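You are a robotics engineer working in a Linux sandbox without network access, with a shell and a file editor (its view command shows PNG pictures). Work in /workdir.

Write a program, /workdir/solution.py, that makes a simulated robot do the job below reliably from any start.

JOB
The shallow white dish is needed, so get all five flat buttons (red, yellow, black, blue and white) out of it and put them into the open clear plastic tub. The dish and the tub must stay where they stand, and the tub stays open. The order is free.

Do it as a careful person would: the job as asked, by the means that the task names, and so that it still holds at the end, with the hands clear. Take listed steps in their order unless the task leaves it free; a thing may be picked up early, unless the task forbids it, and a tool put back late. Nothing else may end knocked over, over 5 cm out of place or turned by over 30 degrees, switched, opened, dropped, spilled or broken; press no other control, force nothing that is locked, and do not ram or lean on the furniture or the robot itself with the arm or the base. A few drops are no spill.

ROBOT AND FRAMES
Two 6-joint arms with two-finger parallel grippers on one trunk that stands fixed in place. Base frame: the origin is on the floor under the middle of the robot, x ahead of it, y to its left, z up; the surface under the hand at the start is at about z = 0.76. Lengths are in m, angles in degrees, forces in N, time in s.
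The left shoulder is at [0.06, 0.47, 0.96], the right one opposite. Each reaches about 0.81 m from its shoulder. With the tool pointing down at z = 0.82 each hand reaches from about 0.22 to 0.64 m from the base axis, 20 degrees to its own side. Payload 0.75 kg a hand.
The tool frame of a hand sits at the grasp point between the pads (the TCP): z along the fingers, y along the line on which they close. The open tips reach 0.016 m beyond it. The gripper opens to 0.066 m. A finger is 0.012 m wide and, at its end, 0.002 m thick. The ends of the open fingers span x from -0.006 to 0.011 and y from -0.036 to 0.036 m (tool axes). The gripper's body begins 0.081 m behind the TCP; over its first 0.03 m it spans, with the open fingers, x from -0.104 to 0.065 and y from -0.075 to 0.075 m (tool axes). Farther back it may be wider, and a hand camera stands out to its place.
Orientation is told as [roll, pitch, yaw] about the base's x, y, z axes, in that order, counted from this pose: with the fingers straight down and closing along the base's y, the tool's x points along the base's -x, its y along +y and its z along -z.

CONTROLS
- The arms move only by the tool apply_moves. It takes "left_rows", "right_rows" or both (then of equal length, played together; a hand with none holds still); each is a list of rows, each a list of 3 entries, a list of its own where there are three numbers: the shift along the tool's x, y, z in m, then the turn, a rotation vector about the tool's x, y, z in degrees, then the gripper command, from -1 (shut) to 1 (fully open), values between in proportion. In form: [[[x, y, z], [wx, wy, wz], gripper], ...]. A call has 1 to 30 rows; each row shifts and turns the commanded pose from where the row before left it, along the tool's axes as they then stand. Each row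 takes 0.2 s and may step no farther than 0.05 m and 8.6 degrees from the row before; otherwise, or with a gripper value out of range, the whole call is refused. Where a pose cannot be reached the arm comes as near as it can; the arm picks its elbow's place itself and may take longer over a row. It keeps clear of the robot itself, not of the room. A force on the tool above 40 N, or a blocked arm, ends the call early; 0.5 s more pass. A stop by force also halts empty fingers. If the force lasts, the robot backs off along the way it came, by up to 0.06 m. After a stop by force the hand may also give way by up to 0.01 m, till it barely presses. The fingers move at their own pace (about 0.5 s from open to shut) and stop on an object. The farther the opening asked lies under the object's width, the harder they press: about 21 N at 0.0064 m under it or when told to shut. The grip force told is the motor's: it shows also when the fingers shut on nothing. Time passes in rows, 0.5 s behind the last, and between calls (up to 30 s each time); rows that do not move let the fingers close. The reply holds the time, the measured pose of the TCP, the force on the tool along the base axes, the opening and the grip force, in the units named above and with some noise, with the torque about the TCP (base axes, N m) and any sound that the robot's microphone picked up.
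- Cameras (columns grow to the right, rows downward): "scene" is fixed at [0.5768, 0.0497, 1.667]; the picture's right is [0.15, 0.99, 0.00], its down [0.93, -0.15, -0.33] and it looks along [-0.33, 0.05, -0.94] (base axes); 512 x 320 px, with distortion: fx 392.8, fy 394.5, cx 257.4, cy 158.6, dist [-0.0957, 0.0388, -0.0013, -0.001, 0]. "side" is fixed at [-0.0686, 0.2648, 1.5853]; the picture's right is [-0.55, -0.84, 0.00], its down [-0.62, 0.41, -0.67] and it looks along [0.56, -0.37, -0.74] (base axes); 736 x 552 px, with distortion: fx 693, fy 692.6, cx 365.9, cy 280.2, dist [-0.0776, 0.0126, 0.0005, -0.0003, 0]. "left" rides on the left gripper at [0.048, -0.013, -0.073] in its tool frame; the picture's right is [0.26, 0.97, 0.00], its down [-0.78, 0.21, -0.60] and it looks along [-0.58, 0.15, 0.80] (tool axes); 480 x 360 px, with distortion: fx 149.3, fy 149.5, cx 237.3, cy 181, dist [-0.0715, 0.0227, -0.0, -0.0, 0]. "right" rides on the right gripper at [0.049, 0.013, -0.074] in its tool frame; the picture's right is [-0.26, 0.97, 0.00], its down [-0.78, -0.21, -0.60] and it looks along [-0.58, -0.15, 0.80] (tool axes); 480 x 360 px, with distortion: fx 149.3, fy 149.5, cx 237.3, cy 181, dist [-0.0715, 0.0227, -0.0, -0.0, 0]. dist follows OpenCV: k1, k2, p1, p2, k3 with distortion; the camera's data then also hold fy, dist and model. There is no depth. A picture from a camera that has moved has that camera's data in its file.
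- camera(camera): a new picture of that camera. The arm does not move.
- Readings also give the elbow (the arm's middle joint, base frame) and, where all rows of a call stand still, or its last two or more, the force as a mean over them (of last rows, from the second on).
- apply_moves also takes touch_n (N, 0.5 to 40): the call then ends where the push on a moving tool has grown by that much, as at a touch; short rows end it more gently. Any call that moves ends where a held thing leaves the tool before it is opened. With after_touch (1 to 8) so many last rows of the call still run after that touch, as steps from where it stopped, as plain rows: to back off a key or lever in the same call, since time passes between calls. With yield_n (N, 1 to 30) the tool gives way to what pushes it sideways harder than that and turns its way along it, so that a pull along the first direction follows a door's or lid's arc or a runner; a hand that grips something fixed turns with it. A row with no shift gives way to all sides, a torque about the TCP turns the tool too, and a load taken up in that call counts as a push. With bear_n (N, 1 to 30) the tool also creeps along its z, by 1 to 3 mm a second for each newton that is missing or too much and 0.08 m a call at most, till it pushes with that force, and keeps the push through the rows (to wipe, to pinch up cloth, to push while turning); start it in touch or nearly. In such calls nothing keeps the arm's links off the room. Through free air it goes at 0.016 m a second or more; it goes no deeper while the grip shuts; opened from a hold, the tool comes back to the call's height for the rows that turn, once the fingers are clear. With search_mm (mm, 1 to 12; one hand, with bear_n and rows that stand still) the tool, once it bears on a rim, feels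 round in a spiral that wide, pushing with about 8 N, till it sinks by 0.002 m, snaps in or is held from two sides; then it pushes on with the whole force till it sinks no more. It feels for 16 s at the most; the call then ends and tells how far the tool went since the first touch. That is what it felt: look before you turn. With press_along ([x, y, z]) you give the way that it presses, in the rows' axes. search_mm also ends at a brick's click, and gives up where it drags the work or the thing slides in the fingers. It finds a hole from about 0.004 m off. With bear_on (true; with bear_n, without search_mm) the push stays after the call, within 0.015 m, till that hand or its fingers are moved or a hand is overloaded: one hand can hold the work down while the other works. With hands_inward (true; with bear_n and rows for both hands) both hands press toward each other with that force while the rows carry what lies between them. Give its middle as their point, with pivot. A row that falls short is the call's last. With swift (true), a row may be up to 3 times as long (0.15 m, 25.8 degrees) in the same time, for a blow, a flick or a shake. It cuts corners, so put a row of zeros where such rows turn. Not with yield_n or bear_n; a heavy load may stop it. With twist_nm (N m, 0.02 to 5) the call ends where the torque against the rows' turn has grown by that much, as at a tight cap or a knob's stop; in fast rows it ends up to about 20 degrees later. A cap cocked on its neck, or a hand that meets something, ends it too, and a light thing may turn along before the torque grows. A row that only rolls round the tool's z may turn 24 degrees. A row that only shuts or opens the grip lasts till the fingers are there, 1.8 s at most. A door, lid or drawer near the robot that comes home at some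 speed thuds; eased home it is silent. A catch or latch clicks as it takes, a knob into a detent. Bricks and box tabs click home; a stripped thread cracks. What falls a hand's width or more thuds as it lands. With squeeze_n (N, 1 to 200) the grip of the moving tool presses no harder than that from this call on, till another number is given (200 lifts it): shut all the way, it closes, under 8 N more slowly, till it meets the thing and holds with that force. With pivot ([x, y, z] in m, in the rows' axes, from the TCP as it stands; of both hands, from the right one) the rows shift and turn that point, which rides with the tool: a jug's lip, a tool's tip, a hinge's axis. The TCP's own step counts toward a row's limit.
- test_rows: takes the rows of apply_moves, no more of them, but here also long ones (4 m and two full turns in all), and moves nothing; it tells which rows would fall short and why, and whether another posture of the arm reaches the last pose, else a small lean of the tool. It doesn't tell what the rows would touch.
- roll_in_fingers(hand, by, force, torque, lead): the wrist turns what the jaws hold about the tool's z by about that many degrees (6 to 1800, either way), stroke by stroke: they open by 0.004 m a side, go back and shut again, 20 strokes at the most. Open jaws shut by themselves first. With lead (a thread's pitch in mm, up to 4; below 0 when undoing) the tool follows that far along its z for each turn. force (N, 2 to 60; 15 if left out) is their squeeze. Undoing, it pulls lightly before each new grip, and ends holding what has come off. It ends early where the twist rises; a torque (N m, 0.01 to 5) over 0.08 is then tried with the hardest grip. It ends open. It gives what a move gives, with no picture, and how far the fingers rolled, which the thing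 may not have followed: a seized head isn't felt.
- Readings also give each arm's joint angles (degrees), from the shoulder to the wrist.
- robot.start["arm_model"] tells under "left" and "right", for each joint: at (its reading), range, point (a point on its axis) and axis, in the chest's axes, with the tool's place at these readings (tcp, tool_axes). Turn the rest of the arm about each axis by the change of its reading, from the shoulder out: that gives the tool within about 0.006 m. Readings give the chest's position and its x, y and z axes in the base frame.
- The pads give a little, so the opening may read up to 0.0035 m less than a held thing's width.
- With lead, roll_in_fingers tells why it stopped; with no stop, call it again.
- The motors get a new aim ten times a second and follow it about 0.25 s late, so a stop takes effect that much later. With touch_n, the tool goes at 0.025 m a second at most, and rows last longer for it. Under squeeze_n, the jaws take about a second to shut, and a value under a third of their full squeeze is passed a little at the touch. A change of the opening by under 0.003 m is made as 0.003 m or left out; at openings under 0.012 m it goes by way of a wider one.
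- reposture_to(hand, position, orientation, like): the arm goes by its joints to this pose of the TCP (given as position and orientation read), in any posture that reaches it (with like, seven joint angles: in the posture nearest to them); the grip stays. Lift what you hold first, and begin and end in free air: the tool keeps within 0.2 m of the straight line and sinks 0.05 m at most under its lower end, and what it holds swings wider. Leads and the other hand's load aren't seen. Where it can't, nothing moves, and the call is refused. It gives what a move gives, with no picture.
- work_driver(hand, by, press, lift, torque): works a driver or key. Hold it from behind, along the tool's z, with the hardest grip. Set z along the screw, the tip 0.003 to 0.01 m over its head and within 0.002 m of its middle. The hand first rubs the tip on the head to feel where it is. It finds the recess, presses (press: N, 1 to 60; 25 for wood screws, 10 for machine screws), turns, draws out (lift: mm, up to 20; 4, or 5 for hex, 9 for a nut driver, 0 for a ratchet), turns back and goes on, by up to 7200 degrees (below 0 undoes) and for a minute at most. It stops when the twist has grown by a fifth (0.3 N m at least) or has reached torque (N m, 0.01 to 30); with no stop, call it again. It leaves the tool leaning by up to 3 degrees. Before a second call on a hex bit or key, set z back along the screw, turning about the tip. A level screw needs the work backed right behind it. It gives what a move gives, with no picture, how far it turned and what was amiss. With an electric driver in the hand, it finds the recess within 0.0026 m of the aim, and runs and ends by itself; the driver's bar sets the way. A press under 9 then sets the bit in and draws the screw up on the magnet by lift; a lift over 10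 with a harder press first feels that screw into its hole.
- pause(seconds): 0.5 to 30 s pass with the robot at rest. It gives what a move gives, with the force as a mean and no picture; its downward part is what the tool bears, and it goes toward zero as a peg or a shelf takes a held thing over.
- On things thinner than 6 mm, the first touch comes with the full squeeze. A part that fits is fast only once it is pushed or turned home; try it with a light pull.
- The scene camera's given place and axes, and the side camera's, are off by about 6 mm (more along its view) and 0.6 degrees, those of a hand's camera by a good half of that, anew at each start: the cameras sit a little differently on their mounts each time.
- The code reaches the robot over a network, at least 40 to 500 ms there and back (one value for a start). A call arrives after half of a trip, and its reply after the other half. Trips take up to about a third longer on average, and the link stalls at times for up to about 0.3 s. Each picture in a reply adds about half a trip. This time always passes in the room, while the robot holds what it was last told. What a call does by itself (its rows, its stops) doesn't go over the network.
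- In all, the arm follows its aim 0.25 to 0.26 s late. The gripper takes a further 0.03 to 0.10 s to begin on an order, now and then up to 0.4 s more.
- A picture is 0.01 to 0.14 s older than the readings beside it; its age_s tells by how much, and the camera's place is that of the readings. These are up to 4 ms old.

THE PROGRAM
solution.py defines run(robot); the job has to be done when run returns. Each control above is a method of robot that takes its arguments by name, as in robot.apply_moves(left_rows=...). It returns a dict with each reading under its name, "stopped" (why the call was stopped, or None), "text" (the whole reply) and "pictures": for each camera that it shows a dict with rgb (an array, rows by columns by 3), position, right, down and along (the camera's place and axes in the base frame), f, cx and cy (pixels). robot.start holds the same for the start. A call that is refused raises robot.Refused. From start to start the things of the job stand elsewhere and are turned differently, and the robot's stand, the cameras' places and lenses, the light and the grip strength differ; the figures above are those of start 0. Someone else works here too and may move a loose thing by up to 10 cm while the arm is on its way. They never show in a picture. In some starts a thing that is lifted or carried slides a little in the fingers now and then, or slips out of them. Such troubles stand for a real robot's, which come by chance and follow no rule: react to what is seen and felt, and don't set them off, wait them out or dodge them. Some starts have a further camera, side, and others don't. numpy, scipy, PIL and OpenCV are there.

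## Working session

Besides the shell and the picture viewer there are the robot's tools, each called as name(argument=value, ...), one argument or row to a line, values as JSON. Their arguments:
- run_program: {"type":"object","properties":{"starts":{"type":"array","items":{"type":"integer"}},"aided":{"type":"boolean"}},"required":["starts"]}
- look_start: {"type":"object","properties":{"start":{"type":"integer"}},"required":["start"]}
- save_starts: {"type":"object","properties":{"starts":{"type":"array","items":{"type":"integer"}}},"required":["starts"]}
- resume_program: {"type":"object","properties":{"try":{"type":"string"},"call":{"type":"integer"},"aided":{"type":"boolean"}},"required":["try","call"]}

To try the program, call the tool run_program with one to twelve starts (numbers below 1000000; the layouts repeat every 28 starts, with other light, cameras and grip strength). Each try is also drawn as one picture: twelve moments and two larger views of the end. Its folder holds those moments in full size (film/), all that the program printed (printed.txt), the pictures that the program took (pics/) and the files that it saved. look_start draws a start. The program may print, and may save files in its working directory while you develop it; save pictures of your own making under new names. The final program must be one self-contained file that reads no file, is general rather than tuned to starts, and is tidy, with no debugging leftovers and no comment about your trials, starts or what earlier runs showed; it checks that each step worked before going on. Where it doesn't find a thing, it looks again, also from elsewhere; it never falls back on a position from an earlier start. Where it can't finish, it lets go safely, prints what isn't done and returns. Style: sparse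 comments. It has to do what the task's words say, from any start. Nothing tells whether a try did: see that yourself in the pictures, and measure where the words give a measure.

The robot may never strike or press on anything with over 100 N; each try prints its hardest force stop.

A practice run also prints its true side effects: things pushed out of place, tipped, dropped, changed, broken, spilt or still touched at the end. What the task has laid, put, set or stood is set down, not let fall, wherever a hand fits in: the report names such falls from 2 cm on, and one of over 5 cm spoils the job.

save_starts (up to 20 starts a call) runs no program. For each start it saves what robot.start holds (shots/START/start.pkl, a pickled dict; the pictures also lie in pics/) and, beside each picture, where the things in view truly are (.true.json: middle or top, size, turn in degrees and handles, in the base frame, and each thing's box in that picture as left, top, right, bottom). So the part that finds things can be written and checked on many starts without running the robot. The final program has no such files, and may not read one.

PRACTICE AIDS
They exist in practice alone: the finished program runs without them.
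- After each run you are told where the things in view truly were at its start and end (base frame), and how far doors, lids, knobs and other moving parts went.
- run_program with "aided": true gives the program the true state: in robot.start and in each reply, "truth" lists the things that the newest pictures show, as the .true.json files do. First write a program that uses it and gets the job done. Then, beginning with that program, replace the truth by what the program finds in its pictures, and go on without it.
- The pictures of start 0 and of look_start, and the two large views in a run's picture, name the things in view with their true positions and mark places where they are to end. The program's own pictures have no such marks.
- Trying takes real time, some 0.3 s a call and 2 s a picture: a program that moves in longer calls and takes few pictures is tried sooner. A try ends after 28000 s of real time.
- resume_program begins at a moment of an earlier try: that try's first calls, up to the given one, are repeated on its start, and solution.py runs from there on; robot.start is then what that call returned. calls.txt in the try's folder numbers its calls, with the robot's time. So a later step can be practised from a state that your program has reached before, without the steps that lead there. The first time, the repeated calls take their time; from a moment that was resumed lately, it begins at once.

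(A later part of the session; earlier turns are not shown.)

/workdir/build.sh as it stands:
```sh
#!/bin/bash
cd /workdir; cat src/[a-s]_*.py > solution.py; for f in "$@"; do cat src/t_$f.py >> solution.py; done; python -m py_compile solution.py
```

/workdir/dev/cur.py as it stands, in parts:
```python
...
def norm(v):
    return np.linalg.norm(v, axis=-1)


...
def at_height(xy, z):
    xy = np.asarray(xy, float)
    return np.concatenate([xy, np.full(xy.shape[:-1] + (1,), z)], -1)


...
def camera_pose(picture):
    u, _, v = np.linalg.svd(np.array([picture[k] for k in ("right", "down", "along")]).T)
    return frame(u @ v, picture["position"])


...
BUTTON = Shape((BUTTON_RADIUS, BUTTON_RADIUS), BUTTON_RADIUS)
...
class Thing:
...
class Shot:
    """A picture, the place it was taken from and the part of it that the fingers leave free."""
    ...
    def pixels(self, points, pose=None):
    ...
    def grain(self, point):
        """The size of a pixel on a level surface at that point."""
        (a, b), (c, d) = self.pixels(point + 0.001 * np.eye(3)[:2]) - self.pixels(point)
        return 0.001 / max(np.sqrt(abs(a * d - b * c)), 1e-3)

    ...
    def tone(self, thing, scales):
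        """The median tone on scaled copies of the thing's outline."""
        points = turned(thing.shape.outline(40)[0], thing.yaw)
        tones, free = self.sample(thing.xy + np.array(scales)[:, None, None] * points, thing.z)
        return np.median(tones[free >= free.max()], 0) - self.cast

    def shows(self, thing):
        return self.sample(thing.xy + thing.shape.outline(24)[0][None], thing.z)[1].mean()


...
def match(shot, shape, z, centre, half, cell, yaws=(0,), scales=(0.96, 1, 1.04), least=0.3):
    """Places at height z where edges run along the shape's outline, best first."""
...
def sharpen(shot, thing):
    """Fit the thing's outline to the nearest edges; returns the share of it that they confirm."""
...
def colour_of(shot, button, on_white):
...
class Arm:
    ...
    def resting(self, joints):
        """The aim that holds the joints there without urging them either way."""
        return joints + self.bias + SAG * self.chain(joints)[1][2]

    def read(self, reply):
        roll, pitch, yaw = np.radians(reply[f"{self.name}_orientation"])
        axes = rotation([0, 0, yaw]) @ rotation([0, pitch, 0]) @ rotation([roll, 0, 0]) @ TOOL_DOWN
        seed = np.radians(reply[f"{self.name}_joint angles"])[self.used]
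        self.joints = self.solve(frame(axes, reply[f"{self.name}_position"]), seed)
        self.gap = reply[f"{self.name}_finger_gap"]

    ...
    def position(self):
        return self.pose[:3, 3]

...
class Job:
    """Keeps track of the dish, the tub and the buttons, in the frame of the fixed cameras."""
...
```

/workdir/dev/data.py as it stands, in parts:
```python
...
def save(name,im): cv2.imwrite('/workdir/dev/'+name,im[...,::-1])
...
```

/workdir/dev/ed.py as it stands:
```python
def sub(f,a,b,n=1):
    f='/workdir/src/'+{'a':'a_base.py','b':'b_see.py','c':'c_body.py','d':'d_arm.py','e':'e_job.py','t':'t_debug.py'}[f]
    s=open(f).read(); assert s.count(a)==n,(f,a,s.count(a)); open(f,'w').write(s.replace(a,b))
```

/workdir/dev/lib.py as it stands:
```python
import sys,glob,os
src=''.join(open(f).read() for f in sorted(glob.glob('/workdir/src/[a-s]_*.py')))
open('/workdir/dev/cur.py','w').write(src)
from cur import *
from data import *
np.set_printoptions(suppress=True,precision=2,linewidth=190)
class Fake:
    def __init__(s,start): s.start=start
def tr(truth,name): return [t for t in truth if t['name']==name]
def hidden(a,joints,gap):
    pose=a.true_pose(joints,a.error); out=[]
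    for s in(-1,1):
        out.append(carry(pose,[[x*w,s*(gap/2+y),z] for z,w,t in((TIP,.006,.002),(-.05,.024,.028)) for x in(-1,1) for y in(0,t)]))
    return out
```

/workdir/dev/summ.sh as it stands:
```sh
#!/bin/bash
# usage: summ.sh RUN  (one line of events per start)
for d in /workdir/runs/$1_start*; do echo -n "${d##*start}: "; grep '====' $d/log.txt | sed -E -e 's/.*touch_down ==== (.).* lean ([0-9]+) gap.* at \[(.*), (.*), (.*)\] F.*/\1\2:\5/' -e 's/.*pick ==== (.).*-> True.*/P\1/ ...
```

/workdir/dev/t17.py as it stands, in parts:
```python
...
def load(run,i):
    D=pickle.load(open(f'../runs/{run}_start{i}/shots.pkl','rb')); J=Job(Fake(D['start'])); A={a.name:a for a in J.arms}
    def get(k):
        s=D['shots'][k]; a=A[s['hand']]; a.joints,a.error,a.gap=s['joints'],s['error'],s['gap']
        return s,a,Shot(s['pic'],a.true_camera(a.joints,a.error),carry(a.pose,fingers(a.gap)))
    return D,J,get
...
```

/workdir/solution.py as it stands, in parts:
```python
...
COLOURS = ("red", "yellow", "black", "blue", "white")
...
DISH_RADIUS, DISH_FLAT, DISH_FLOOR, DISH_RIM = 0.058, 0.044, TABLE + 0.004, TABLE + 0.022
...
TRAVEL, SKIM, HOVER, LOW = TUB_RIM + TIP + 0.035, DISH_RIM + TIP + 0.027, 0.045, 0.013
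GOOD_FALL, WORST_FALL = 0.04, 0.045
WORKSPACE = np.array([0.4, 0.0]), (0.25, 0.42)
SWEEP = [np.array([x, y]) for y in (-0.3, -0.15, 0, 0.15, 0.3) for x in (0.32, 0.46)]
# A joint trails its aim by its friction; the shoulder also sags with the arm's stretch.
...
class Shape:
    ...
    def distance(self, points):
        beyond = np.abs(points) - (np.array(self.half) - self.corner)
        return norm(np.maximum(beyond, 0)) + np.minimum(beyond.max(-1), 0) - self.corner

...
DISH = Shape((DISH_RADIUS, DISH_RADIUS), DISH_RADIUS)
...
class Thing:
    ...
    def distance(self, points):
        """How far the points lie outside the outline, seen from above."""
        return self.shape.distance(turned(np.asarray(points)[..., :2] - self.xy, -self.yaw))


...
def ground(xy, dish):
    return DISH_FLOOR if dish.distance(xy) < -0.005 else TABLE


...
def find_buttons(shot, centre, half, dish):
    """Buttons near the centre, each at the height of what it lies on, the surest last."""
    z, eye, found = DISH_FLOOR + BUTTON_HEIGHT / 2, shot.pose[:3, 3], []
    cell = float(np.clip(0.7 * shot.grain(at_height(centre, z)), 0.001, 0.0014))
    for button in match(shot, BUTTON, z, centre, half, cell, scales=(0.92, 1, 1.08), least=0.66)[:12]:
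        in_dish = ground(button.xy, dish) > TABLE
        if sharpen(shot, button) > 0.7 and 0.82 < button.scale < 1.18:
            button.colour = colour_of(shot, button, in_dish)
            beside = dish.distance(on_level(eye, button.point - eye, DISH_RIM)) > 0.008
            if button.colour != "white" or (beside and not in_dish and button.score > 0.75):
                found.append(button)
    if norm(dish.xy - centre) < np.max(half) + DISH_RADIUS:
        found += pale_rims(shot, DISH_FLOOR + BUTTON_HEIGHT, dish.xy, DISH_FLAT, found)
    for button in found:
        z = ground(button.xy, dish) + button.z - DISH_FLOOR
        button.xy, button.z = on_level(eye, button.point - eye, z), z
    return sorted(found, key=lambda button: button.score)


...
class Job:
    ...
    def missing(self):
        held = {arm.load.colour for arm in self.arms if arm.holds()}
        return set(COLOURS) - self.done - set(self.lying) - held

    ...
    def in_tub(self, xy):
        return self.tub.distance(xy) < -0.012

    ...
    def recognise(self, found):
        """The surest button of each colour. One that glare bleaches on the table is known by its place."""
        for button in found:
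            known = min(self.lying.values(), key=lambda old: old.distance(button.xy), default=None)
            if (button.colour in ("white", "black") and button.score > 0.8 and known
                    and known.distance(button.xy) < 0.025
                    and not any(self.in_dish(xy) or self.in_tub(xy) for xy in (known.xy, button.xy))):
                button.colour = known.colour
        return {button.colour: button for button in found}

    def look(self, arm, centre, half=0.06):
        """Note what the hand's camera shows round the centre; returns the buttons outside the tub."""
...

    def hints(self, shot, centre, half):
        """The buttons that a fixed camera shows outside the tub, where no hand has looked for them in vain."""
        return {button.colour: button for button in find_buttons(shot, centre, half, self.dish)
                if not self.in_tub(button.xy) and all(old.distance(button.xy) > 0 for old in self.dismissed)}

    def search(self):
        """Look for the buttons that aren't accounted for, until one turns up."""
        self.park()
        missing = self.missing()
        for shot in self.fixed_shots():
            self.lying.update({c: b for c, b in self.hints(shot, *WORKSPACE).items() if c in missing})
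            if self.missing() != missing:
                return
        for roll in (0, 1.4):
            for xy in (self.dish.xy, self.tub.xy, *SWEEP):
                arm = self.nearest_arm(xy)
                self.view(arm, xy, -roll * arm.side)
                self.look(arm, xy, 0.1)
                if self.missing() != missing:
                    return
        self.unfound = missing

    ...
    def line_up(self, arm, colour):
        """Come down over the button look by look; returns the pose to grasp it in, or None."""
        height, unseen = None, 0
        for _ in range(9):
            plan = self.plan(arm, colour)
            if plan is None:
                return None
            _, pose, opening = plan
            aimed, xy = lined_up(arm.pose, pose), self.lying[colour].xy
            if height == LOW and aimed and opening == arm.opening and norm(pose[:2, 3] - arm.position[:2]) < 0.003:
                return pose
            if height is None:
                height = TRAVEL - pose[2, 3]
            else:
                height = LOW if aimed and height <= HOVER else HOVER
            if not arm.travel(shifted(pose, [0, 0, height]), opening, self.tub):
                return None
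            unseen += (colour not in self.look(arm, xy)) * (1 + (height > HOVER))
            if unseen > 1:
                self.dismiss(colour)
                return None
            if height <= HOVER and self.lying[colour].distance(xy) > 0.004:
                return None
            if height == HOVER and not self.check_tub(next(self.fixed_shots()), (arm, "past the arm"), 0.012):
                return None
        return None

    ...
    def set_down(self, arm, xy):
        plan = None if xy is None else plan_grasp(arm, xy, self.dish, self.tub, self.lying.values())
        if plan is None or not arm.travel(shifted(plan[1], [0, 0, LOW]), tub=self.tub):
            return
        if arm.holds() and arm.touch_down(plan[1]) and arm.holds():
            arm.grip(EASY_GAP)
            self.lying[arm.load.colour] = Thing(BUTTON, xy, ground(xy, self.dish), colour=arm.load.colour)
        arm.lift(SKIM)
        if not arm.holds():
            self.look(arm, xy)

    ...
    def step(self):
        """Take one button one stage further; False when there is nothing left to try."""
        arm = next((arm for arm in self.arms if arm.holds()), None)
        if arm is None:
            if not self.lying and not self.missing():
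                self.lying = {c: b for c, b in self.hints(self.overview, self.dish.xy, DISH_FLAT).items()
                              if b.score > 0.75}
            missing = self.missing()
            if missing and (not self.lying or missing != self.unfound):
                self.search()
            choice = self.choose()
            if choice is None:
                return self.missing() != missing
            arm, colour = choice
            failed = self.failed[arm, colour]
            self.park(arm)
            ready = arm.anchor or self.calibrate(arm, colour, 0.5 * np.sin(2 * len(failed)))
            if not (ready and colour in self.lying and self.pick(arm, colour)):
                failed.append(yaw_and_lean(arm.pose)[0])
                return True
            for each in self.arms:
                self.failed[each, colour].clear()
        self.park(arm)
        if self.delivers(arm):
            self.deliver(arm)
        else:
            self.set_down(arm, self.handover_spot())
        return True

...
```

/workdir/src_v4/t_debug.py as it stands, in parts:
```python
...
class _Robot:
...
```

run_program(
  starts=[146,148,156,158,162,164,165,170,174,177],
  aided=true,
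)

```text
start 146: the program ran to its end; ended at 472 s after 298 calls; force stops 0; side effects: none; picture: runs/026_start146/film.png
truly, at the start (base frame, m): button middle [0.38, 0.077, 0.766], turned -90.0 degrees; plastic tub middle [0.39, -0.133, 0.818], turned 7.0 degrees; button middle [0.358, 0.093, 0.766], turned -90.0 degrees; button middle [0.402, 0.093, 0.766], turned -90.0 degrees; button middle [0.366, 0.119, 0.766], turned -90.0 degrees; button middle [0.394, 0.119, 0.766], turned -90.0 degrees; button dish middle [0.38, 0.1, 0.772], turned -90.0 degrees; threaded needle middle [0.491, -0.053, 0.76], turned -9.0 degrees; sewing thread middle [0.535, -0.218, 0.76]
truly, at the end (base frame, m): button middle [0.391, -0.119, 0.777], turned -62.0 degrees; plastic tub middle [0.391, -0.132, 0.818], turned 6.0 degrees; button middle [0.39, -0.119, 0.766], turned -167.0 degrees; button middle [0.389, -0.117, 0.78], turned -153.0 degrees; button middle [0.39, -0.12, 0.769], turned -144.0 degrees; button middle [0.39, -0.119, 0.773], turned -84.0 degrees; wrist strap middle [0.526, -0.38, 0.762]; charging cable plug middle [0.575, -0.398, 0.763], turned -54.0 degrees; button dish middle [0.389, 0.097, 0.772], turned -90.0 degrees; sewing thread middle [0.535, -0.218, 0.76]; power bank middle [0.611, -0.465, 0.772], turned -101.0 degrees
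All buttons are in the tub.

start 148: the program ran to its end; ended at 212 s after 136 calls; force stops 0; side effects: none; picture: runs/026_start148/film.png
truly, at the start (base frame, m): button middle [0.38, -0.023, 0.766], turned -90.0 degrees; plastic tub middle [0.414, -0.219, 0.818], turned -81.0 degrees; button middle [0.358, -0.007, 0.766], turned -90.0 degrees; button middle [0.402, -0.007, 0.766], turned -90.0 degrees; button middle [0.366, 0.019, 0.766], turned -90.0 degrees; button middle [0.394, 0.019, 0.766], turned -90.0 degrees; button dish middle [0.38, 0.0, 0.772], turned -90.0 degrees; sewing thread middle [0.535, -0.318, 0.76]; pair of shorts middle [0.617, -0.096, 0.766], its own corners [[0.539, 0.037, 0.761], [0.525, 0.041, 0.761], [0.555, -0.321, 0.762], [0.505, -0.198, 0.762]], 56% lying open
truly, at the end (base frame, m): button middle [0.431, -0.22, 0.769], turned -143.0 degrees; plastic tub middle [0.414, -0.219, 0.818], turned -81.0 degrees; button middle [0.43, -0.218, 0.766], turned 165.0 degrees; button middle [0.434, -0.218, 0.78], turned -72.0 degrees; button middle [0.427, -0.218, 0.773], turned 135.0 degrees; button middle [0.427, -0.22, 0.777], turned -165.0 degrees; wrist strap middle [0.526, -0.48, 0.762]; sewing thread middle [0.535, -0.318, 0.76]; charging cable plug middle [0.575, -0.498, 0.763], turned -54.0 degrees; power bank middle [0.611, -0.565, 0.772], turned -101.0 degrees; handwritten list middle [0.644, 0.427, 0.76], its own corners [[0.517, 0.441, 0.76], [0.588, 0.312, 0.76], [0.772, 0.412, 0.76], [0.701, 0.542, 0.76]], 100% lying open
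All buttons are in the tub.

start 156: the program ran to its end; ended at 578 s after 297 calls; force stops 0; side effects: none; picture: runs/026_start156/film.png
truly, at the start (base frame, m): button middle [0.38, 0.077, 0.766], turned -90.0 degrees; plastic tub middle [0.366, -0.107, 0.818], turned 92.0 degrees; button middle [0.358, 0.093, 0.766], turned -90.0 degrees; button middle [0.402, 0.093, 0.766], turned -90.0 degrees; button middle [0.366, 0.119, 0.766], turned -90.0 degrees; button middle [0.394, 0.119, 0.766], turned -90.0 degrees; button dish middle [0.38, 0.1, 0.772], turned -90.0 degrees; sewing thread middle [0.535, -0.218, 0.76]
truly, at the end (base frame, m): button middle [0.381, -0.103, 0.773], turned -8.0 degrees; plastic tub middle [0.366, -0.107, 0.818], turned 92.0 degrees; button middle [0.382, -0.103, 0.766], turned 27.0 degrees; button middle [0.381, -0.139, 0.766], turned -25.0 degrees; button middle [0.379, -0.099, 0.769], turned -25.0 degrees; button middle [0.364, -0.123, 0.766], turned -81.0 degrees; wrist strap middle [0.526, -0.38, 0.762]; charging cable plug middle [0.575, -0.398, 0.763], turned -54.0 degrees; sewing thread middle [0.535, -0.218, 0.76]; button dish middle [0.383, 0.096, 0.772], turned -90.0 degrees; power bank middle [0.611, -0.465, 0.772], turned -101.0 degrees
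All buttons are in the tub.

start 158: the program ran to its end; ended at 382 s after 221 calls; force stops 0; side effects: none; picture: runs/026_start158/film.png
truly, at the start (base frame, m): button middle [0.38, -0.023, 0.766], turned -90.0 degrees; plastic tub middle [0.351, -0.237, 0.818], turned -81.0 degrees; button middle [0.358, -0.007, 0.766], turned -90.0 degrees; button middle [0.402, -0.007, 0.766], turned -90.0 degrees; button middle [0.366, 0.019, 0.766], turned -90.0 degrees; button middle [0.394, 0.019, 0.766], turned -90.0 degrees; button dish middle [0.38, 0.0, 0.772], turned -90.0 degrees; threaded needle middle [0.49, -0.153, 0.76], turned -9.0 degrees; sewing thread middle [0.535, -0.318, 0.76]; pair of shorts middle [0.617, -0.096, 0.766], its own corners [[0.539, 0.037, 0.761], [0.525, 0.041, 0.761], [0.555, -0.321, 0.762], [0.505, -0.198, 0.762]], 56% lying open
truly, at the end (base frame, m): button middle [0.388, -0.231, 0.769], turned 30.0 degrees; plastic tub middle [0.351, -0.236, 0.818], turned -81.0 degrees; button middle [0.367, -0.235, 0.766], turned 174.0 degrees; button middle [0.388, -0.229, 0.766], turned 5.0 degrees; button middle [0.367, -0.233, 0.769], turned -50.0 degrees; button middle [0.36, -0.237, 0.773], turned -175.0 degrees; wrist strap middle [0.526, -0.48, 0.762]; sewing thread middle [0.535, -0.318, 0.76]; charging cable plug middle [0.575, -0.498, 0.763], turned -54.0 degrees; threaded needle middle [0.49, -0.153, 0.76], turned -9.0 degrees; power bank middle [0.611, -0.565, 0.772], turned -101.0 degrees; handwritten list middle [0.644, 0.427, 0.76], its own corners [[0.517, 0.441, 0.76], [0.588, 0.312, 0.76], [0.772, 0.412, 0.76], [0.701, 0.542, 0.76]], 100% lying open
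All buttons are in the tub.

start 162: the program ran to its end; ended at 681 s after 348 calls; force stops 0; side effects: none; picture: runs/026_start162/film.png
truly, at the start (base frame, m): button middle [0.38, 0.127, 0.766], turned -90.0 degrees; plastic tub middle [0.356, -0.131, 0.818], turned 60.0 degrees; button middle [0.358, 0.143, 0.766], turned -90.0 degrees; button middle [0.402, 0.143, 0.766], turned -90.0 degrees; button middle [0.366, 0.169, 0.766], turned -90.0 degrees; button middle [0.394, 0.169, 0.766], turned -90.0 degrees; button dish middle [0.38, 0.15, 0.772], turned -90.0 degrees; threaded needle middle [0.491, -0.003, 0.76], turned -9.0 degrees; sewing thread middle [0.535, -0.168, 0.76]
truly, at the end (base frame, m): button middle [0.366, -0.134, 0.769], turned 29.0 degrees; plastic tub middle [0.356, -0.131, 0.818], turned 61.0 degrees; button middle [0.356, -0.115, 0.766], turned 178.0 degrees; button middle [0.239, 0.009, 0.762], turned 116.0 degrees; button middle [0.383, -0.15, 0.768], turned 62.0 degrees; wrist strap middle [0.526, -0.33, 0.762]; button dish middle [0.386, 0.145, 0.772], turned -90.0 degrees; charging cable plug middle [0.575, -0.348, 0.763], turned -54.0 degrees; power bank middle [0.611, -0.415, 0.772], turned -101.0 degrees; sewing thread middle [0.535, -0.168, 0.76]
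Not done: no black button confirmed in the tub.

start 164: the program ran to its end; ended at 344 s after 166 calls; force stops 0; side effects: none; picture: runs/026_start164/film.png
truly, at the start (base frame, m): button middle [0.43, 0.127, 0.766], turned -90.0 degrees; plastic tub middle [0.37, -0.055, 0.818], turned -129.0 degrees; button middle [0.408, 0.143, 0.766], turned -90.0 degrees; button middle [0.452, 0.143, 0.766], turned -90.0 degrees; button middle [0.416, 0.169, 0.766], turned -90.0 degrees; button middle [0.444, 0.169, 0.766], turned -90.0 degrees; button dish middle [0.43, 0.15, 0.772], turned -90.0 degrees; threaded needle middle [0.541, -0.003, 0.76], turned -9.0 degrees; sewing thread middle [0.585, -0.168, 0.76]
truly, at the end (base frame, m): button middle [0.385, -0.07, 0.769], turned -55.0 degrees; plastic tub middle [0.372, -0.058, 0.818], turned -130.0 degrees; button middle [0.362, -0.051, 0.766], turned 76.0 degrees; button middle [0.369, -0.055, 0.769], turned 90.0 degrees; button middle [0.385, -0.062, 0.766], turned -78.0 degrees; button middle [0.364, -0.053, 0.773], turned 16.0 degrees; button dish middle [0.431, 0.149, 0.772], turned -90.0 degrees; wrist strap middle [0.576, -0.33, 0.762]; charging cable plug middle [0.625, -0.348, 0.763], turned -54.0 degrees; power bank middle [0.661, -0.415, 0.772], turned -101.0 degrees
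All buttons are in the tub.

start 165: the program ran to its end; ended at 445 s after 304 calls; force stops 0; side effects: none; picture: runs/026_start165/film.png
truly, at the start (base frame, m): button middle [0.43, 0.127, 0.766], turned -90.0 degrees; plastic tub middle [0.443, -0.145, 0.818], turned -41.0 degrees; button middle [0.408, 0.143, 0.766], turned -90.0 degrees; button middle [0.452, 0.143, 0.766], turned -90.0 degrees; button middle [0.416, 0.169, 0.766], turned -90.0 degrees; button middle [0.444, 0.169, 0.766], turned -90.0 degrees; button dish middle [0.43, 0.15, 0.772], turned -90.0 degrees; threaded needle middle [0.541, -0.003, 0.76], turned -9.0 degrees; sewing thread middle [0.585, -0.168, 0.76]
truly, at the end (base frame, m): button middle [0.454, -0.133, 0.78], turned -124.0 degrees; plastic tub middle [0.444, -0.143, 0.818], turned -40.0 degrees; button middle [0.449, -0.131, 0.769], turned -82.0 degrees; button middle [0.457, -0.131, 0.776], turned -116.0 degrees; button middle [0.452, -0.129, 0.766], turned 136.0 degrees; button middle [0.451, -0.129, 0.773], turned -110.0 degrees; button dish middle [0.436, 0.145, 0.772], turned -90.0 degrees; wrist strap middle [0.576, -0.33, 0.762]; charging cable plug middle [0.625, -0.348, 0.763], turned -54.0 degrees; power bank middle [0.661, -0.415, 0.772], turned -101.0 degrees
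All buttons are in the tub.

start 170: the program ran to its end; ended at 435 s after 296 calls; force stops 0; side effects: none; picture: runs/026_start170/film.png
truly, at the start (base frame, m): button middle [0.38, 0.077, 0.766], turned -90.0 degrees; plastic tub middle [0.368, -0.209, 0.818], turned 32.0 degrees; button middle [0.358, 0.093, 0.766], turned -90.0 degrees; button middle [0.402, 0.093, 0.766], turned -90.0 degrees; button middle [0.366, 0.119, 0.766], turned -90.0 degrees; button middle [0.394, 0.119, 0.766], turned -90.0 degrees; button dish middle [0.38, 0.1, 0.772], turned -90.0 degrees; sewing thread middle [0.535, -0.218, 0.76]
truly, at the end (base frame, m): button middle [0.366, -0.197, 0.773], turned -15.0 degrees; plastic tub middle [0.37, -0.206, 0.818], turned 33.0 degrees; button middle [0.365, -0.195, 0.769], turned -115.0 degrees; button middle [0.365, -0.194, 0.777], turned -88.0 degrees; button middle [0.365, -0.195, 0.766], turned -160.0 degrees; button middle [0.363, -0.191, 0.78], turned -6.0 degrees; wrist strap middle [0.526, -0.38, 0.762]; charging cable plug middle [0.575, -0.398, 0.763], turned -54.0 degrees; sewing thread middle [0.535, -0.218, 0.76]; button dish middle [0.385, 0.09, 0.772], turned -90.0 degrees; power bank middle [0.611, -0.465, 0.772], turned -101.0 degrees
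All buttons are in the tub.

start 174: the program ran to its end; ended at 469 s after 320 calls; force stops 0; side effects: none; picture: runs/026_start174/film.png
truly, at the start (base frame, m): button middle [0.38, 0.077, 0.766], turned -90.0 degrees; plastic tub middle [0.39, -0.133, 0.818], turned 7.0 degrees; button middle [0.358, 0.093, 0.766], turned -90.0 degrees; button middle [0.402, 0.093, 0.766], turned -90.0 degrees; button middle [0.366, 0.119, 0.766], turned -90.0 degrees; button middle [0.394, 0.119, 0.766], turned -90.0 degrees; button dish middle [0.38, 0.1, 0.772], turned -90.0 degrees; threaded needle middle [0.491, -0.053, 0.76], turned -9.0 degrees; sewing thread middle [0.535, -0.218, 0.76]
truly, at the end (base frame, m): button middle [0.391, -0.118, 0.769], turned -46.0 degrees; plastic tub middle [0.39, -0.132, 0.818], turned 7.0 degrees; button middle [0.392, -0.118, 0.766], turned -160.0 degrees; button middle [0.395, -0.114, 0.773], turned -100.0 degrees; button middle [0.387, -0.119, 0.777], turned -124.0 degrees; button middle [0.372, -0.133, 0.766], turned 172.0 degrees; wrist strap middle [0.526, -0.38, 0.762]; button dish middle [0.383, 0.094, 0.772], turned -90.0 degrees; sewing thread middle [0.535, -0.218, 0.76]; power bank middle [0.611, -0.465, 0.772], turned -101.0 degrees
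All buttons are in the tub.

start 177: the program ran to its end; ended at 473 s after 316 calls; force stops 0; side effects: none; picture: runs/026_start177/film.png
truly, at the start (base frame, m): button middle [0.43, 0.027, 0.766], turned -90.0 degrees; plastic tub middle [0.442, -0.102, 0.818], turned -52.0 degrees; button middle [0.408, 0.043, 0.766], turned -90.0 degrees; button middle [0.452, 0.043, 0.766], turned -90.0 degrees; button middle [0.416, 0.069, 0.766], turned -90.0 degrees; button middle [0.444, 0.069, 0.766], turned -90.0 degrees; button dish middle [0.43, 0.05, 0.772], turned -90.0 degrees
truly, at the end (base frame, m): button middle [0.459, -0.091, 0.78], turned 74.0 degrees; plastic tub middle [0.442, -0.102, 0.818], turned -52.0 degrees; button middle [0.457, -0.093, 0.766], turned 62.0 degrees; button middle [0.455, -0.093, 0.777], turned 130.0 degrees; button middle [0.458, -0.093, 0.773], turned -146.0 degrees; button middle [0.455, -0.093, 0.769], turned -140.0 degrees; wrist strap middle [0.576, -0.43, 0.762]; sewing thread middle [0.585, -0.268, 0.76]; charging cable plug middle [0.625, -0.448, 0.763], turned -54.0 degrees
All buttons are in the tub.
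```

```bash
cd /workdir; dev/summ.sh 026 | sed -E 's/T[0-9]+:-?[0-9.]+ //g'
```

```text
146: tub(390,-133) dish(380,100) search cl Pl dish(386,101) S cr Pr D Pl dish(385,99) S Pr D Pl dish(388,99) S Pr D Pl S Pr D Pl dish(389,97) S Pr D 
148: tub(414,-219) dish(380,0) search cr Pr dish(385,2) D Pr D Pr D Pr dish(388,4) D Pr dish(388,6) D 
156: tub(366,-107) dish(380,100) search cl Pl S cr Pr D Pl dish(380,97) S Pr D Pl dish(382,96) S Pr D MISSl-yellow Pl D Pl S Pr D 
158: tub(351,-237) dish(380,0) search cr NOTUB MISSr-yellow BLIND Pr D BLIND Pr dish(381,3) D BLIND Pr D MISSr-black cl Pl dish(388,8) S Pr D Pl S Pr D 
162: tub(356,-131) dish(380,150) search cl Pl dish(381,147) S cr Pr D Pl S Pr SLIP D search Pl dish(384,147) S Pr D Pl dish(386,146) S Pr D Pl S DISMISS-black MISSr-black search 
164: tub(370,-55) dish(430,150) search cl Pl D Pl tub(372,-58) D DISMISS-white MISSl-white search Pl dish(428,150) D Pl D Pl dish(431,149) D 
165: tub(443,-145) dish(430,150) search cl Pl dish(432,147) S cr Pr D Pl S Pr D Pl dish(434,145) S Pr D Pl S Pr tub(444,-143) D Pl dish(436,145) S Pr D 
170: tub(368,-209) dish(380,100) search cl Pl dish(384,95) S cr Pr D Pl dish(384,93) S Pr D Pl S Pr tub(369,-207) D Pl dish(383,91) S Pr D Pl dish(385,90) S Pr D 
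174: tub(390,-133) dish(380,100) search cl Pl dish(382,100) S cr Pr D Pl dish(384,99) S Pr D Pl S Pr D Pl dish(385,97) S HELD Pr D Pl dish(383,94) S HELD Pr D 
177: tub(442,-102) dish(430,50) search cl Pl dish(425,49) S cr Pr D Pl S Pr D Pl dish(424,46) S Pr D Pl dish(426,44) S Pr D Pl dish(428,43) S Pr D 
```

```bash
cd /workdir; awk '/set_down ====/{n=NR} {a[NR]=$0} END{for(i=n-5;i<=NR;i++) print a[i]}' runs/026_start162/log.txt | grep -v " play \| shot " | cut -c1-135 | head -24; ls runs/026_start162/pics | grep png | tail -38 | sed 's/.png//' | tr '\n' ' '
```

```text
[548 c284] touch_down ==== True lean 0 gap 20 at [1.5, -0.9, 2.8] F [-6.5, 13.1, 5.0]
[550 c285] grip l gap 30.6 at [246.9, 8.8, 777.7] 0.0 F [-1.1, -0.5, 5.0] 
[552 c286] move l to [246.9, 8.8, 825.0] yaw -165 lean 0 err [0.3, 0.9, -1.2] rot [0.2, -0.0, 0.0] gap 30.6 F [-0.3, 1.7, -8.3]  
[552 c287] look black[242.8, 6.6]0.93
[552 c287] set_down ==== left (array([0.248, 0.01 ]),) -> None tub [356.8, -131.6] 0.88 0.993 done ['blue', 'red', 'white', 'yellow'] l
[559 c288] move l to [280.0, 400.0, 1000.0] yaw 0 lean 0 err [0.4, -2.0, 2.6] rot [-0.5, -0.3, -0.0] gap 30.6 F [10.9, -3.8, 1.5]  
[559 c289] survey True dish [384.8, 145.9] tub [356.7, -131.6] 0.88 cpu 57 wall 1266
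[567 c290] move r to [240.4, 6.9, 927.0] yaw 172 lean 0 err [-0.1, -1.2, -1.5] rot [-0.9, -0.7, -0.2] gap 33.6 F [-9.2, -21.9, -4.4]  
[567 c291] look 
[567 c291] dismiss ==== black
[567 c291] pick ==== right ('black',) -> False tub [356.7, -131.6] 0.88 0.992 done ['blue', 'red', 'white', 'yellow'] lying [] holds Fa
[574 c292] move r to [280.0, -400.0, 1000.0] yaw 0 lean 0 err [-0.6, 3.4, -0.6] rot [1.4, -0.2, 0.0] gap 33.6 F [12.3, 5.0, 3.2]  
[574 c293] survey True dish [384.8, 145.9] tub [356.8, -131.5] 0.88 cpu 58 wall 1296
[580 c296] move l to [384.8, 145.9, 927.0] yaw -45 lean 0 err [0.3, 0.6, -2.5] rot [0.0, 0.0, 0.2] gap 30.6 F [-12.7, 12.6, -3.4]  
[580 c297] look 
[584 c298] move l to [280.0, 400.0, 1000.0] yaw 0 lean 0 err [0.0, 1.0, 0.6] rot [0.1, -0.2, -0.1] gap 30.6 F [11.5, -3.8, 2.2]  
[587 c299] move r to [356.8, -131.5, 927.0] yaw 49 lean 0 err [-1.3, -1.4, 0.6] rot [-0.5, -0.4, 0.2] gap 29.7 F [-13.3, -14.0, -3.3]  
[587 c300] look 
[590 c301] move r to [320.0, -300.0, 927.0] yaw 33 lean 0 err [3.0, 2.7, 2.9] rot [0.1, -0.2, -0.0] gap 29.7 F [13.6, 8.7, 1.4]  
[590 c302] look 
[593 c303] move r to [460.0, -300.0, 927.0] yaw 23 lean 0 err [-1.7, -0.2, -4.3] rot [-0.0, 1.0, -0.1] gap 29.7 F [-16.8, -6.3, -2.2]  
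[593 c304] look 
[596 c305] move r to [320.0, -150.0, 927.0] yaw 51 lean 0 err [0.8, -2.1, -2.3] rot [-0.4, -0.3, -0.3] gap 29.7 F [-9.5, -13.1, -2.6]  
[596 c306] look 
274_right 284_right 289_right 291_scene 293_left 295_left 296_scene 298_left 321_left 323_scene 325_right 327_scene 328_scene 329_side 331_left 334_right 336_right 338_right 340_right 342_right 346_left 348_left 350_left 352_left 354_left 356_left 358_left 361_right 364_right 366_right 368_right 370_right 373_left 375_left 377_left 379_left 381_left 384_left 
```

```bash
cd /workdir/dev; cat > t34.py <<'E'
from t17 import *
from PIL import Image, ImageDraw
import json
D,J,get=load('026',162); xy=np.array([.2415,.007]); crops=[]
def probe(tag,s,rgb):
    z=0.762; px=s.pixels(at_height(xy,z)); b0=Thing(BUTTON,xy,z)
    if s.shows(b0)<0.5: return
    cell=float(np.clip(0.7*s.grain(at_height(xy,z)),0.001,0.0014)); msg=''
    for b in match(s,BUTTON,z,xy,0.015,cell,scales=(0.92,1,1.08),least=0.3)[:1]:
        c=sharpen(s,b); msg=f"m{b.score:.2f} c{c:.2f} sc{b.scale:.2f} {colour_of(s,b,False)} in {s.tone(b,(.5,.7,.85)).mean():.2f} out {s.tone(b,(1.25,1.4)).mean():.2f}"
    print(tag,f"grain {s.grain(at_height(xy,z))*1000:.1f}",msg)
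    a=Image.fromarray(np.uint8(255*(rgb/255)**0.7)).crop((px[0]-30,px[1]-30,px[0]+30,px[1]+30)).resize((150,150),Image.BICUBIC); ImageDraw.Draw(a).text((2,2),tag,fill='yellow'); crops.append(a)
for k,s in enumerate(D['shots']):
    if s['n']>=287:
        s,a,shot=get(k); probe(f"{s['n']}{a.name[0]} d{norm(a.position[:2]-xy)*100:.0f}",shot,s['pic']['rgb'])
for n in ('328_scene','329_side'):
    p=json.load(open(f'../runs/026_start162/pics/{n}.json')); p['rgb']=np.array(Image.open(f'../runs/026_start162/pics/{n}.png').convert('RGB')); probe(n,Shot(p,camera_pose(p)),p['rgb'])
im=Image.new('RGB',(150*7,150*((len(crops)+6)//7)))
for k,a in enumerate(crops): im.paste(a,(150*(k%7),150*(k//7)))
im.save('v.png')
E
python t34.py
```

```text
287l d0 grain 1.0 m0.94 c0.97 sc1.07 black in 3.33 out 4.07
291r d0 grain 1.5 m0.78 c0.88 sc0.87 white in 4.34 out 4.14
297l d20 grain 1.2 m0.93 c0.97 sc1.08 black in 3.63 out 4.46
300r d18 grain 1.4 m0.91 c0.94 sc1.05 black in 3.39 out 4.32
302r d32 grain 1.6 m0.94 c0.97 sc1.08 black in 3.32 out 4.23
306r d18 grain 1.7 m0.95 c1.00 sc1.07 black in 3.27 out 4.22
311l d8 grain 1.2 m0.80 c1.00 sc0.91 white in 4.66 out 4.47
315l d16 grain 1.6 m0.89 c0.94 sc1.04 black in 3.56 out 4.41
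319l d30 grain 1.6 m0.86 c0.91 sc1.08 black in 3.54 out 4.38
326r d18 grain 2.6 m0.95 c1.00 sc1.03 black in 3.38 out 4.27
328r d32 grain 3.7 m0.87 c1.00 sc1.04 black in 3.45 out 4.26
332r d18 grain 2.6 m0.95 c1.00 sc1.00 black in 3.30 out 4.19
337l d8 grain 1.7 m0.77 c0.59 sc0.91 black in 4.46 out 4.47
341l d16 grain 2.4 m0.96 c1.00 sc0.99 black in 3.47 out 4.37
345l d30 grain 3.5 m0.94 c1.00 sc1.07 black in 3.63 out 4.32
328_scene grain 2.9 m0.74 c0.94 sc1.05 black in 4.13 out 4.28
329_side grain 1.8 m0.95 c1.00 sc1.06 black in 3.28 out 4.16
```

View /workdir/dev/v.png

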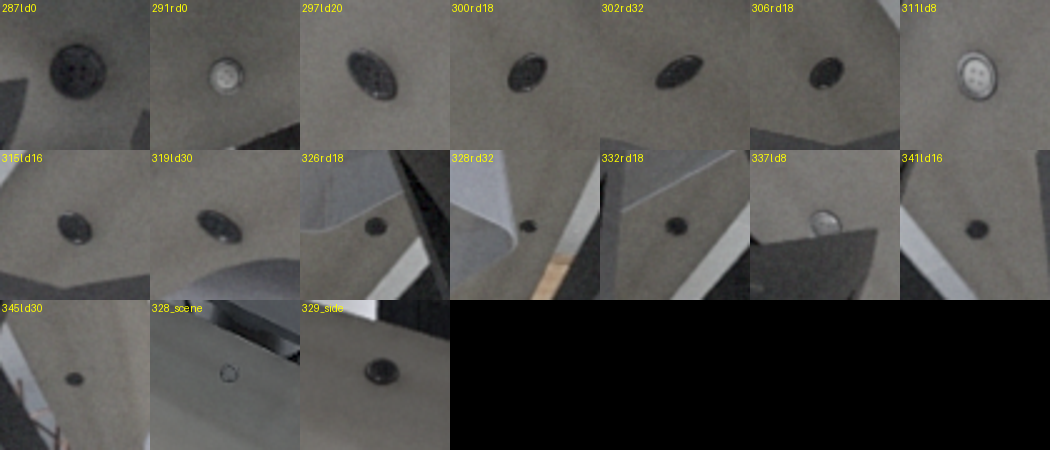

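```bash
cd /workdir/dev; python - <<'E'
from ed import sub
sub('a','GOOD_FALL, WORST_FALL = 0.04, 0.045\n','GOOD_FALL, WORST_FALL = 0.04, 0.045\nLIKELY, SURE = 0.75, 0.85\n')
sub('b','not in_dish and button.score > 0.75','not in_dish and button.score > LIKELY')
sub('e','button.score > 0.8 and known','button.score > LIKELY and known')
sub('e','''    def hints(self, shot, centre, half):
        """The buttons that a fixed camera shows outside the tub, where no hand has looked for them in vain."""
        return {button.colour: button for button in find_buttons(shot, centre, half, self.dish)
                if not self.in_tub(button.xy) and all(old.distance(button.xy) > 0 for old in self.dismissed)}
''','''    def take_hints(self, shot, centre, half, colours, least=0.0):
        """Note buttons seen from afar. Where a hand has looked in vain, only a clear sighting counts again."""
        for button in find_buttons(shot, centre, half, self.dish):
            visits = sum(old.distance(button.xy) < 0.003 for old in self.dismissed)
            if (button.colour in colours and button.score > least and not self.in_tub(button.xy)
                    and visits < (4 if button.score > SURE else 1)):
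                self.lying[button.colour] = button
''')
sub('e','''            self.lying.update({c: b for c, b in self.hints(shot, *WORKSPACE).items() if c in missing})
''','''            self.take_hints(shot, *WORKSPACE, missing)
''')
sub('e','''                self.look(arm, xy, 0.1)
                if self.missing() != missing:
''','''                self.look(arm, xy, 0.1)
                self.take_hints(arm.shot(), xy, 0.2, self.missing(), SURE)
                if self.missing() != missing:
''')
sub('e','''                self.lying = {c: b for c, b in self.hints(self.overview, self.dish.xy, DISH_FLAT).items()
                              if b.score > 0.75}
''','''                self.take_hints(self.overview, self.dish.xy, DISH_FLAT, COLOURS, LIKELY)
''')
sub('e','''            unseen += (colour not in self.look(arm, xy)) * (1 + (height > HOVER))
            if unseen > 1:
''','''            doubtful = height > HOVER and self.lying[colour].score < SURE
            unseen = 0 if colour in self.look(arm, xy) else unseen + 1 + doubtful
            if unseen > 1 or colour not in self.lying:
''')
sub('e','ground(xy, self.dish), colour=arm.load.colour)','ground(xy, self.dish), score=1, colour=arm.load.colour)')
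E
cat > t35.py <<'E'
# false and true wide hints over stored high hand views
from t17 import *
import time
n=tp=0; t0=time.time()
for run,i in [('026',162),('026',174),('026',177),('026',165),('026',158),('024',115),('019',86),('015',74)]:
    D,J,get=load(run,i); T=D['start']['truth']; d=tr(T,'button dish')[0]
    for k,s in list(enumerate(D['shots']))[::2]:
        s,a,shot=get(k)
        if a.position[2]<0.91: continue
        off=a.error[6:8]; dish=Thing(DISH,np.array((tr(s['truth'],'button dish') or [d])[0]['centre'][:2])+off,DISH_RIM)
        tub=np.array((tr(s['truth'],'plastic tub') or tr(T,'plastic tub'))[0]['centre'][:2])+off
        B=np.array([t['centre'][:2] for t in tr(s['truth'],'button')]+[[9,9]])+off; n+=1
        for b in find_buttons(shot,a.position[:2],0.2,dish):
            if b.score>LIKELY and norm(b.xy-tub)>0.045:
                if norm(B-b.xy).min()<0.03: tp+=1
                else: print(run,i,k,b.colour,np.round(b.xy*1000),round(b.score,2),'tub',round(norm(b.xy-tub)*1000))
print(n,'views',tp,'true',round(time.time()-t0),'s')
E
timeout 560 python t35.py | tail -40; cd ..; ./build.sh debug; awk 'length>120' solution.py | head -2 | cut -c1-90
```

```text
026 162 70 white [ 575. -151.] 0.76 tub 227
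026 174 12 white [ 570. -213.] 0.76 tub 197
026 174 16 white [ 578. -206.] 0.75 tub 208
026 174 56 white [ 575. -204.] 0.78 tub 204
026 177 54 white [ 621. -247.] 0.77 tub 221
026 165 0 white [593.   6.] 0.76 tub 213
019 86 74 white [ 584. -204.] 0.78 tub 250
015 74 14 white [ 570. -321.] 0.78 tub 226
200 views 227 true 30 s
                _SEEN[t['name']] = c; _p(f"[{_T.get('t', 0):.0f} c{_T.get('n', 0)}] ==== T
        o = s.r.apply_moves(**k); _T['t'] = o['time']; _T['n'] = _T.get('n', 0) + 1; _T['o
```

```bash
cd /workdir; python - <<'E'
import pickle,numpy as np
d=pickle.load(open('runs/026_start162/shots.pkl','rb'))
s={k:v for k,v in d['start'].items() if k not in('truth','text')}
s['pictures']={k:{q:(np.asarray(w).tolist() if q!='rgb' else None) for q,w in p.items()} for k,p in s['pictures'].items()}
open('src/t_top.py','w').write(f'''

OLD = {s!r}
def run(robot):
    r = _Robot(robot); r.start = OLD
    job = Job(r)
    for arm in job.arms:
        arm.read(robot.start); arm.aim = arm.resting(arm.joints); arm.opening = 0.03
    job.done = set(COLOURS) - {{"black"}}
    job.dismissed = [Thing(BUTTON, np.array([0.2428, 0.0066]), 0.762)]
    job.run()
''')
E
./build.sh debug top
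```

```text
(no output)
```

resume_program(
  try="026_start162",
  call=288,
  aided=true,
)

```text
start 162: the program ran to its end; ended at 654 s after 49 calls; force stops 0; side effects: none; picture: runs/027_start162/film.png
truly, at the start (base frame, m): button middle [0.38, 0.127, 0.766], turned -90.0 degrees; plastic tub middle [0.356, -0.131, 0.818], turned 60.0 degrees; button middle [0.358, 0.143, 0.766], turned -90.0 degrees; button middle [0.402, 0.143, 0.766], turned -90.0 degrees; button middle [0.366, 0.169, 0.766], turned -90.0 degrees; button middle [0.394, 0.169, 0.766], turned -90.0 degrees; button dish middle [0.38, 0.15, 0.772], turned -90.0 degrees; threaded needle middle [0.491, -0.003, 0.76], turned -9.0 degrees; sewing thread middle [0.535, -0.168, 0.76]
truly, at the end (base frame, m): button middle [0.367, -0.134, 0.769], turned 28.0 degrees; plastic tub middle [0.356, -0.131, 0.818], turned 61.0 degrees; button middle [0.356, -0.115, 0.766], turned 178.0 degrees; button middle [0.372, -0.131, 0.773], turned 69.0 degrees; button middle [0.367, -0.136, 0.766], turned -135.0 degrees; button middle [0.383, -0.15, 0.768], turned 62.0 degrees; wrist strap middle [0.526, -0.33, 0.762]; button dish middle [0.386, 0.145, 0.772], turned -90.0 degrees; charging cable plug middle [0.575, -0.348, 0.763], turned -54.0 degrees; power bank middle [0.611, -0.415, 0.772], turned -101.0 degrees; sewing thread middle [0.535, -0.168, 0.76]
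All buttons are in the tub.
```

```bash
cd /workdir; rm src/t_top.py; ./build.sh debug; grep "look\|search\|dismiss\|calibrate ====\|pick\|deliver" runs/027_start162/log.txt | cut -c1-100
```

```text
[0 c3] search ==== lying [('black', [236.8, 8.7])] done ['blue', 'red', 'white', 'yellow']
[567 c5] look black[233.8, 5.6]0.97
[571 c7] look black[232.2, 6.2]0.95
[576 c9] look black[237.3, 7.0]0.71
[580 c11] look black[233.8, 5.4]0.97
[583 c13] look 
[587 c15] calibrate ==== right ('black', np.float64(0.0)) -> True tub [356.8, -131.6] 0.88 0.992 don
[595 c17] look 
[598 c19] look 
[598 c19] dismiss ==== black
[598 c19] pick ==== right ('black',) -> False tub [356.8, -131.6] 0.88 0.992 done ['blue', 'red', 'w
[606 c23] search ==== lying [('black', [236.9, 8.7])] done ['blue', 'red', 'white', 'yellow']
[614 c25] look black[239.2, 7.3]0.93
[618 c27] look black[239.8, 8.3]0.88
[621 c30] look black[240.6, 8.2]0.90
[637 c41] pick ==== right ('black',) -> True tub [356.8, -131.6] 0.88 0.992 done ['blue', 'red', 'wh
[649 c47] look 
[649 c47] deliver ==== right () -> None tub [356.8, -132.6] 0.88 0.995 done ['black', 'blue', 'red',
```

```bash
cd /workdir/dev; python - <<'E'
from ed import sub
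sub('d','''        for arm in self.arms if reply["stopped"] else ():
            arm.read(reply)
            arm.aim = arm.joints
''','''        if reply["stopped"]:
            print(f"Move cut short: {reply['stopped'].split(';')[0]}.")
            for arm in self.arms:
                arm.read(reply)
                arm.aim = arm.joints
''')
E
cd ..; ./build.sh debug; python - <<'E'
import pickle,glob,re
for f in glob.glob('/workdir/runs/0*/log.txt'):
    for l in open(f):
        if 'FAIL stopped' in l: print(l.split('FAIL ')[1].strip()); raise SystemExit
E
```

```text
stopped in row 28 (right hand): the held thing left the tool; the comm
```

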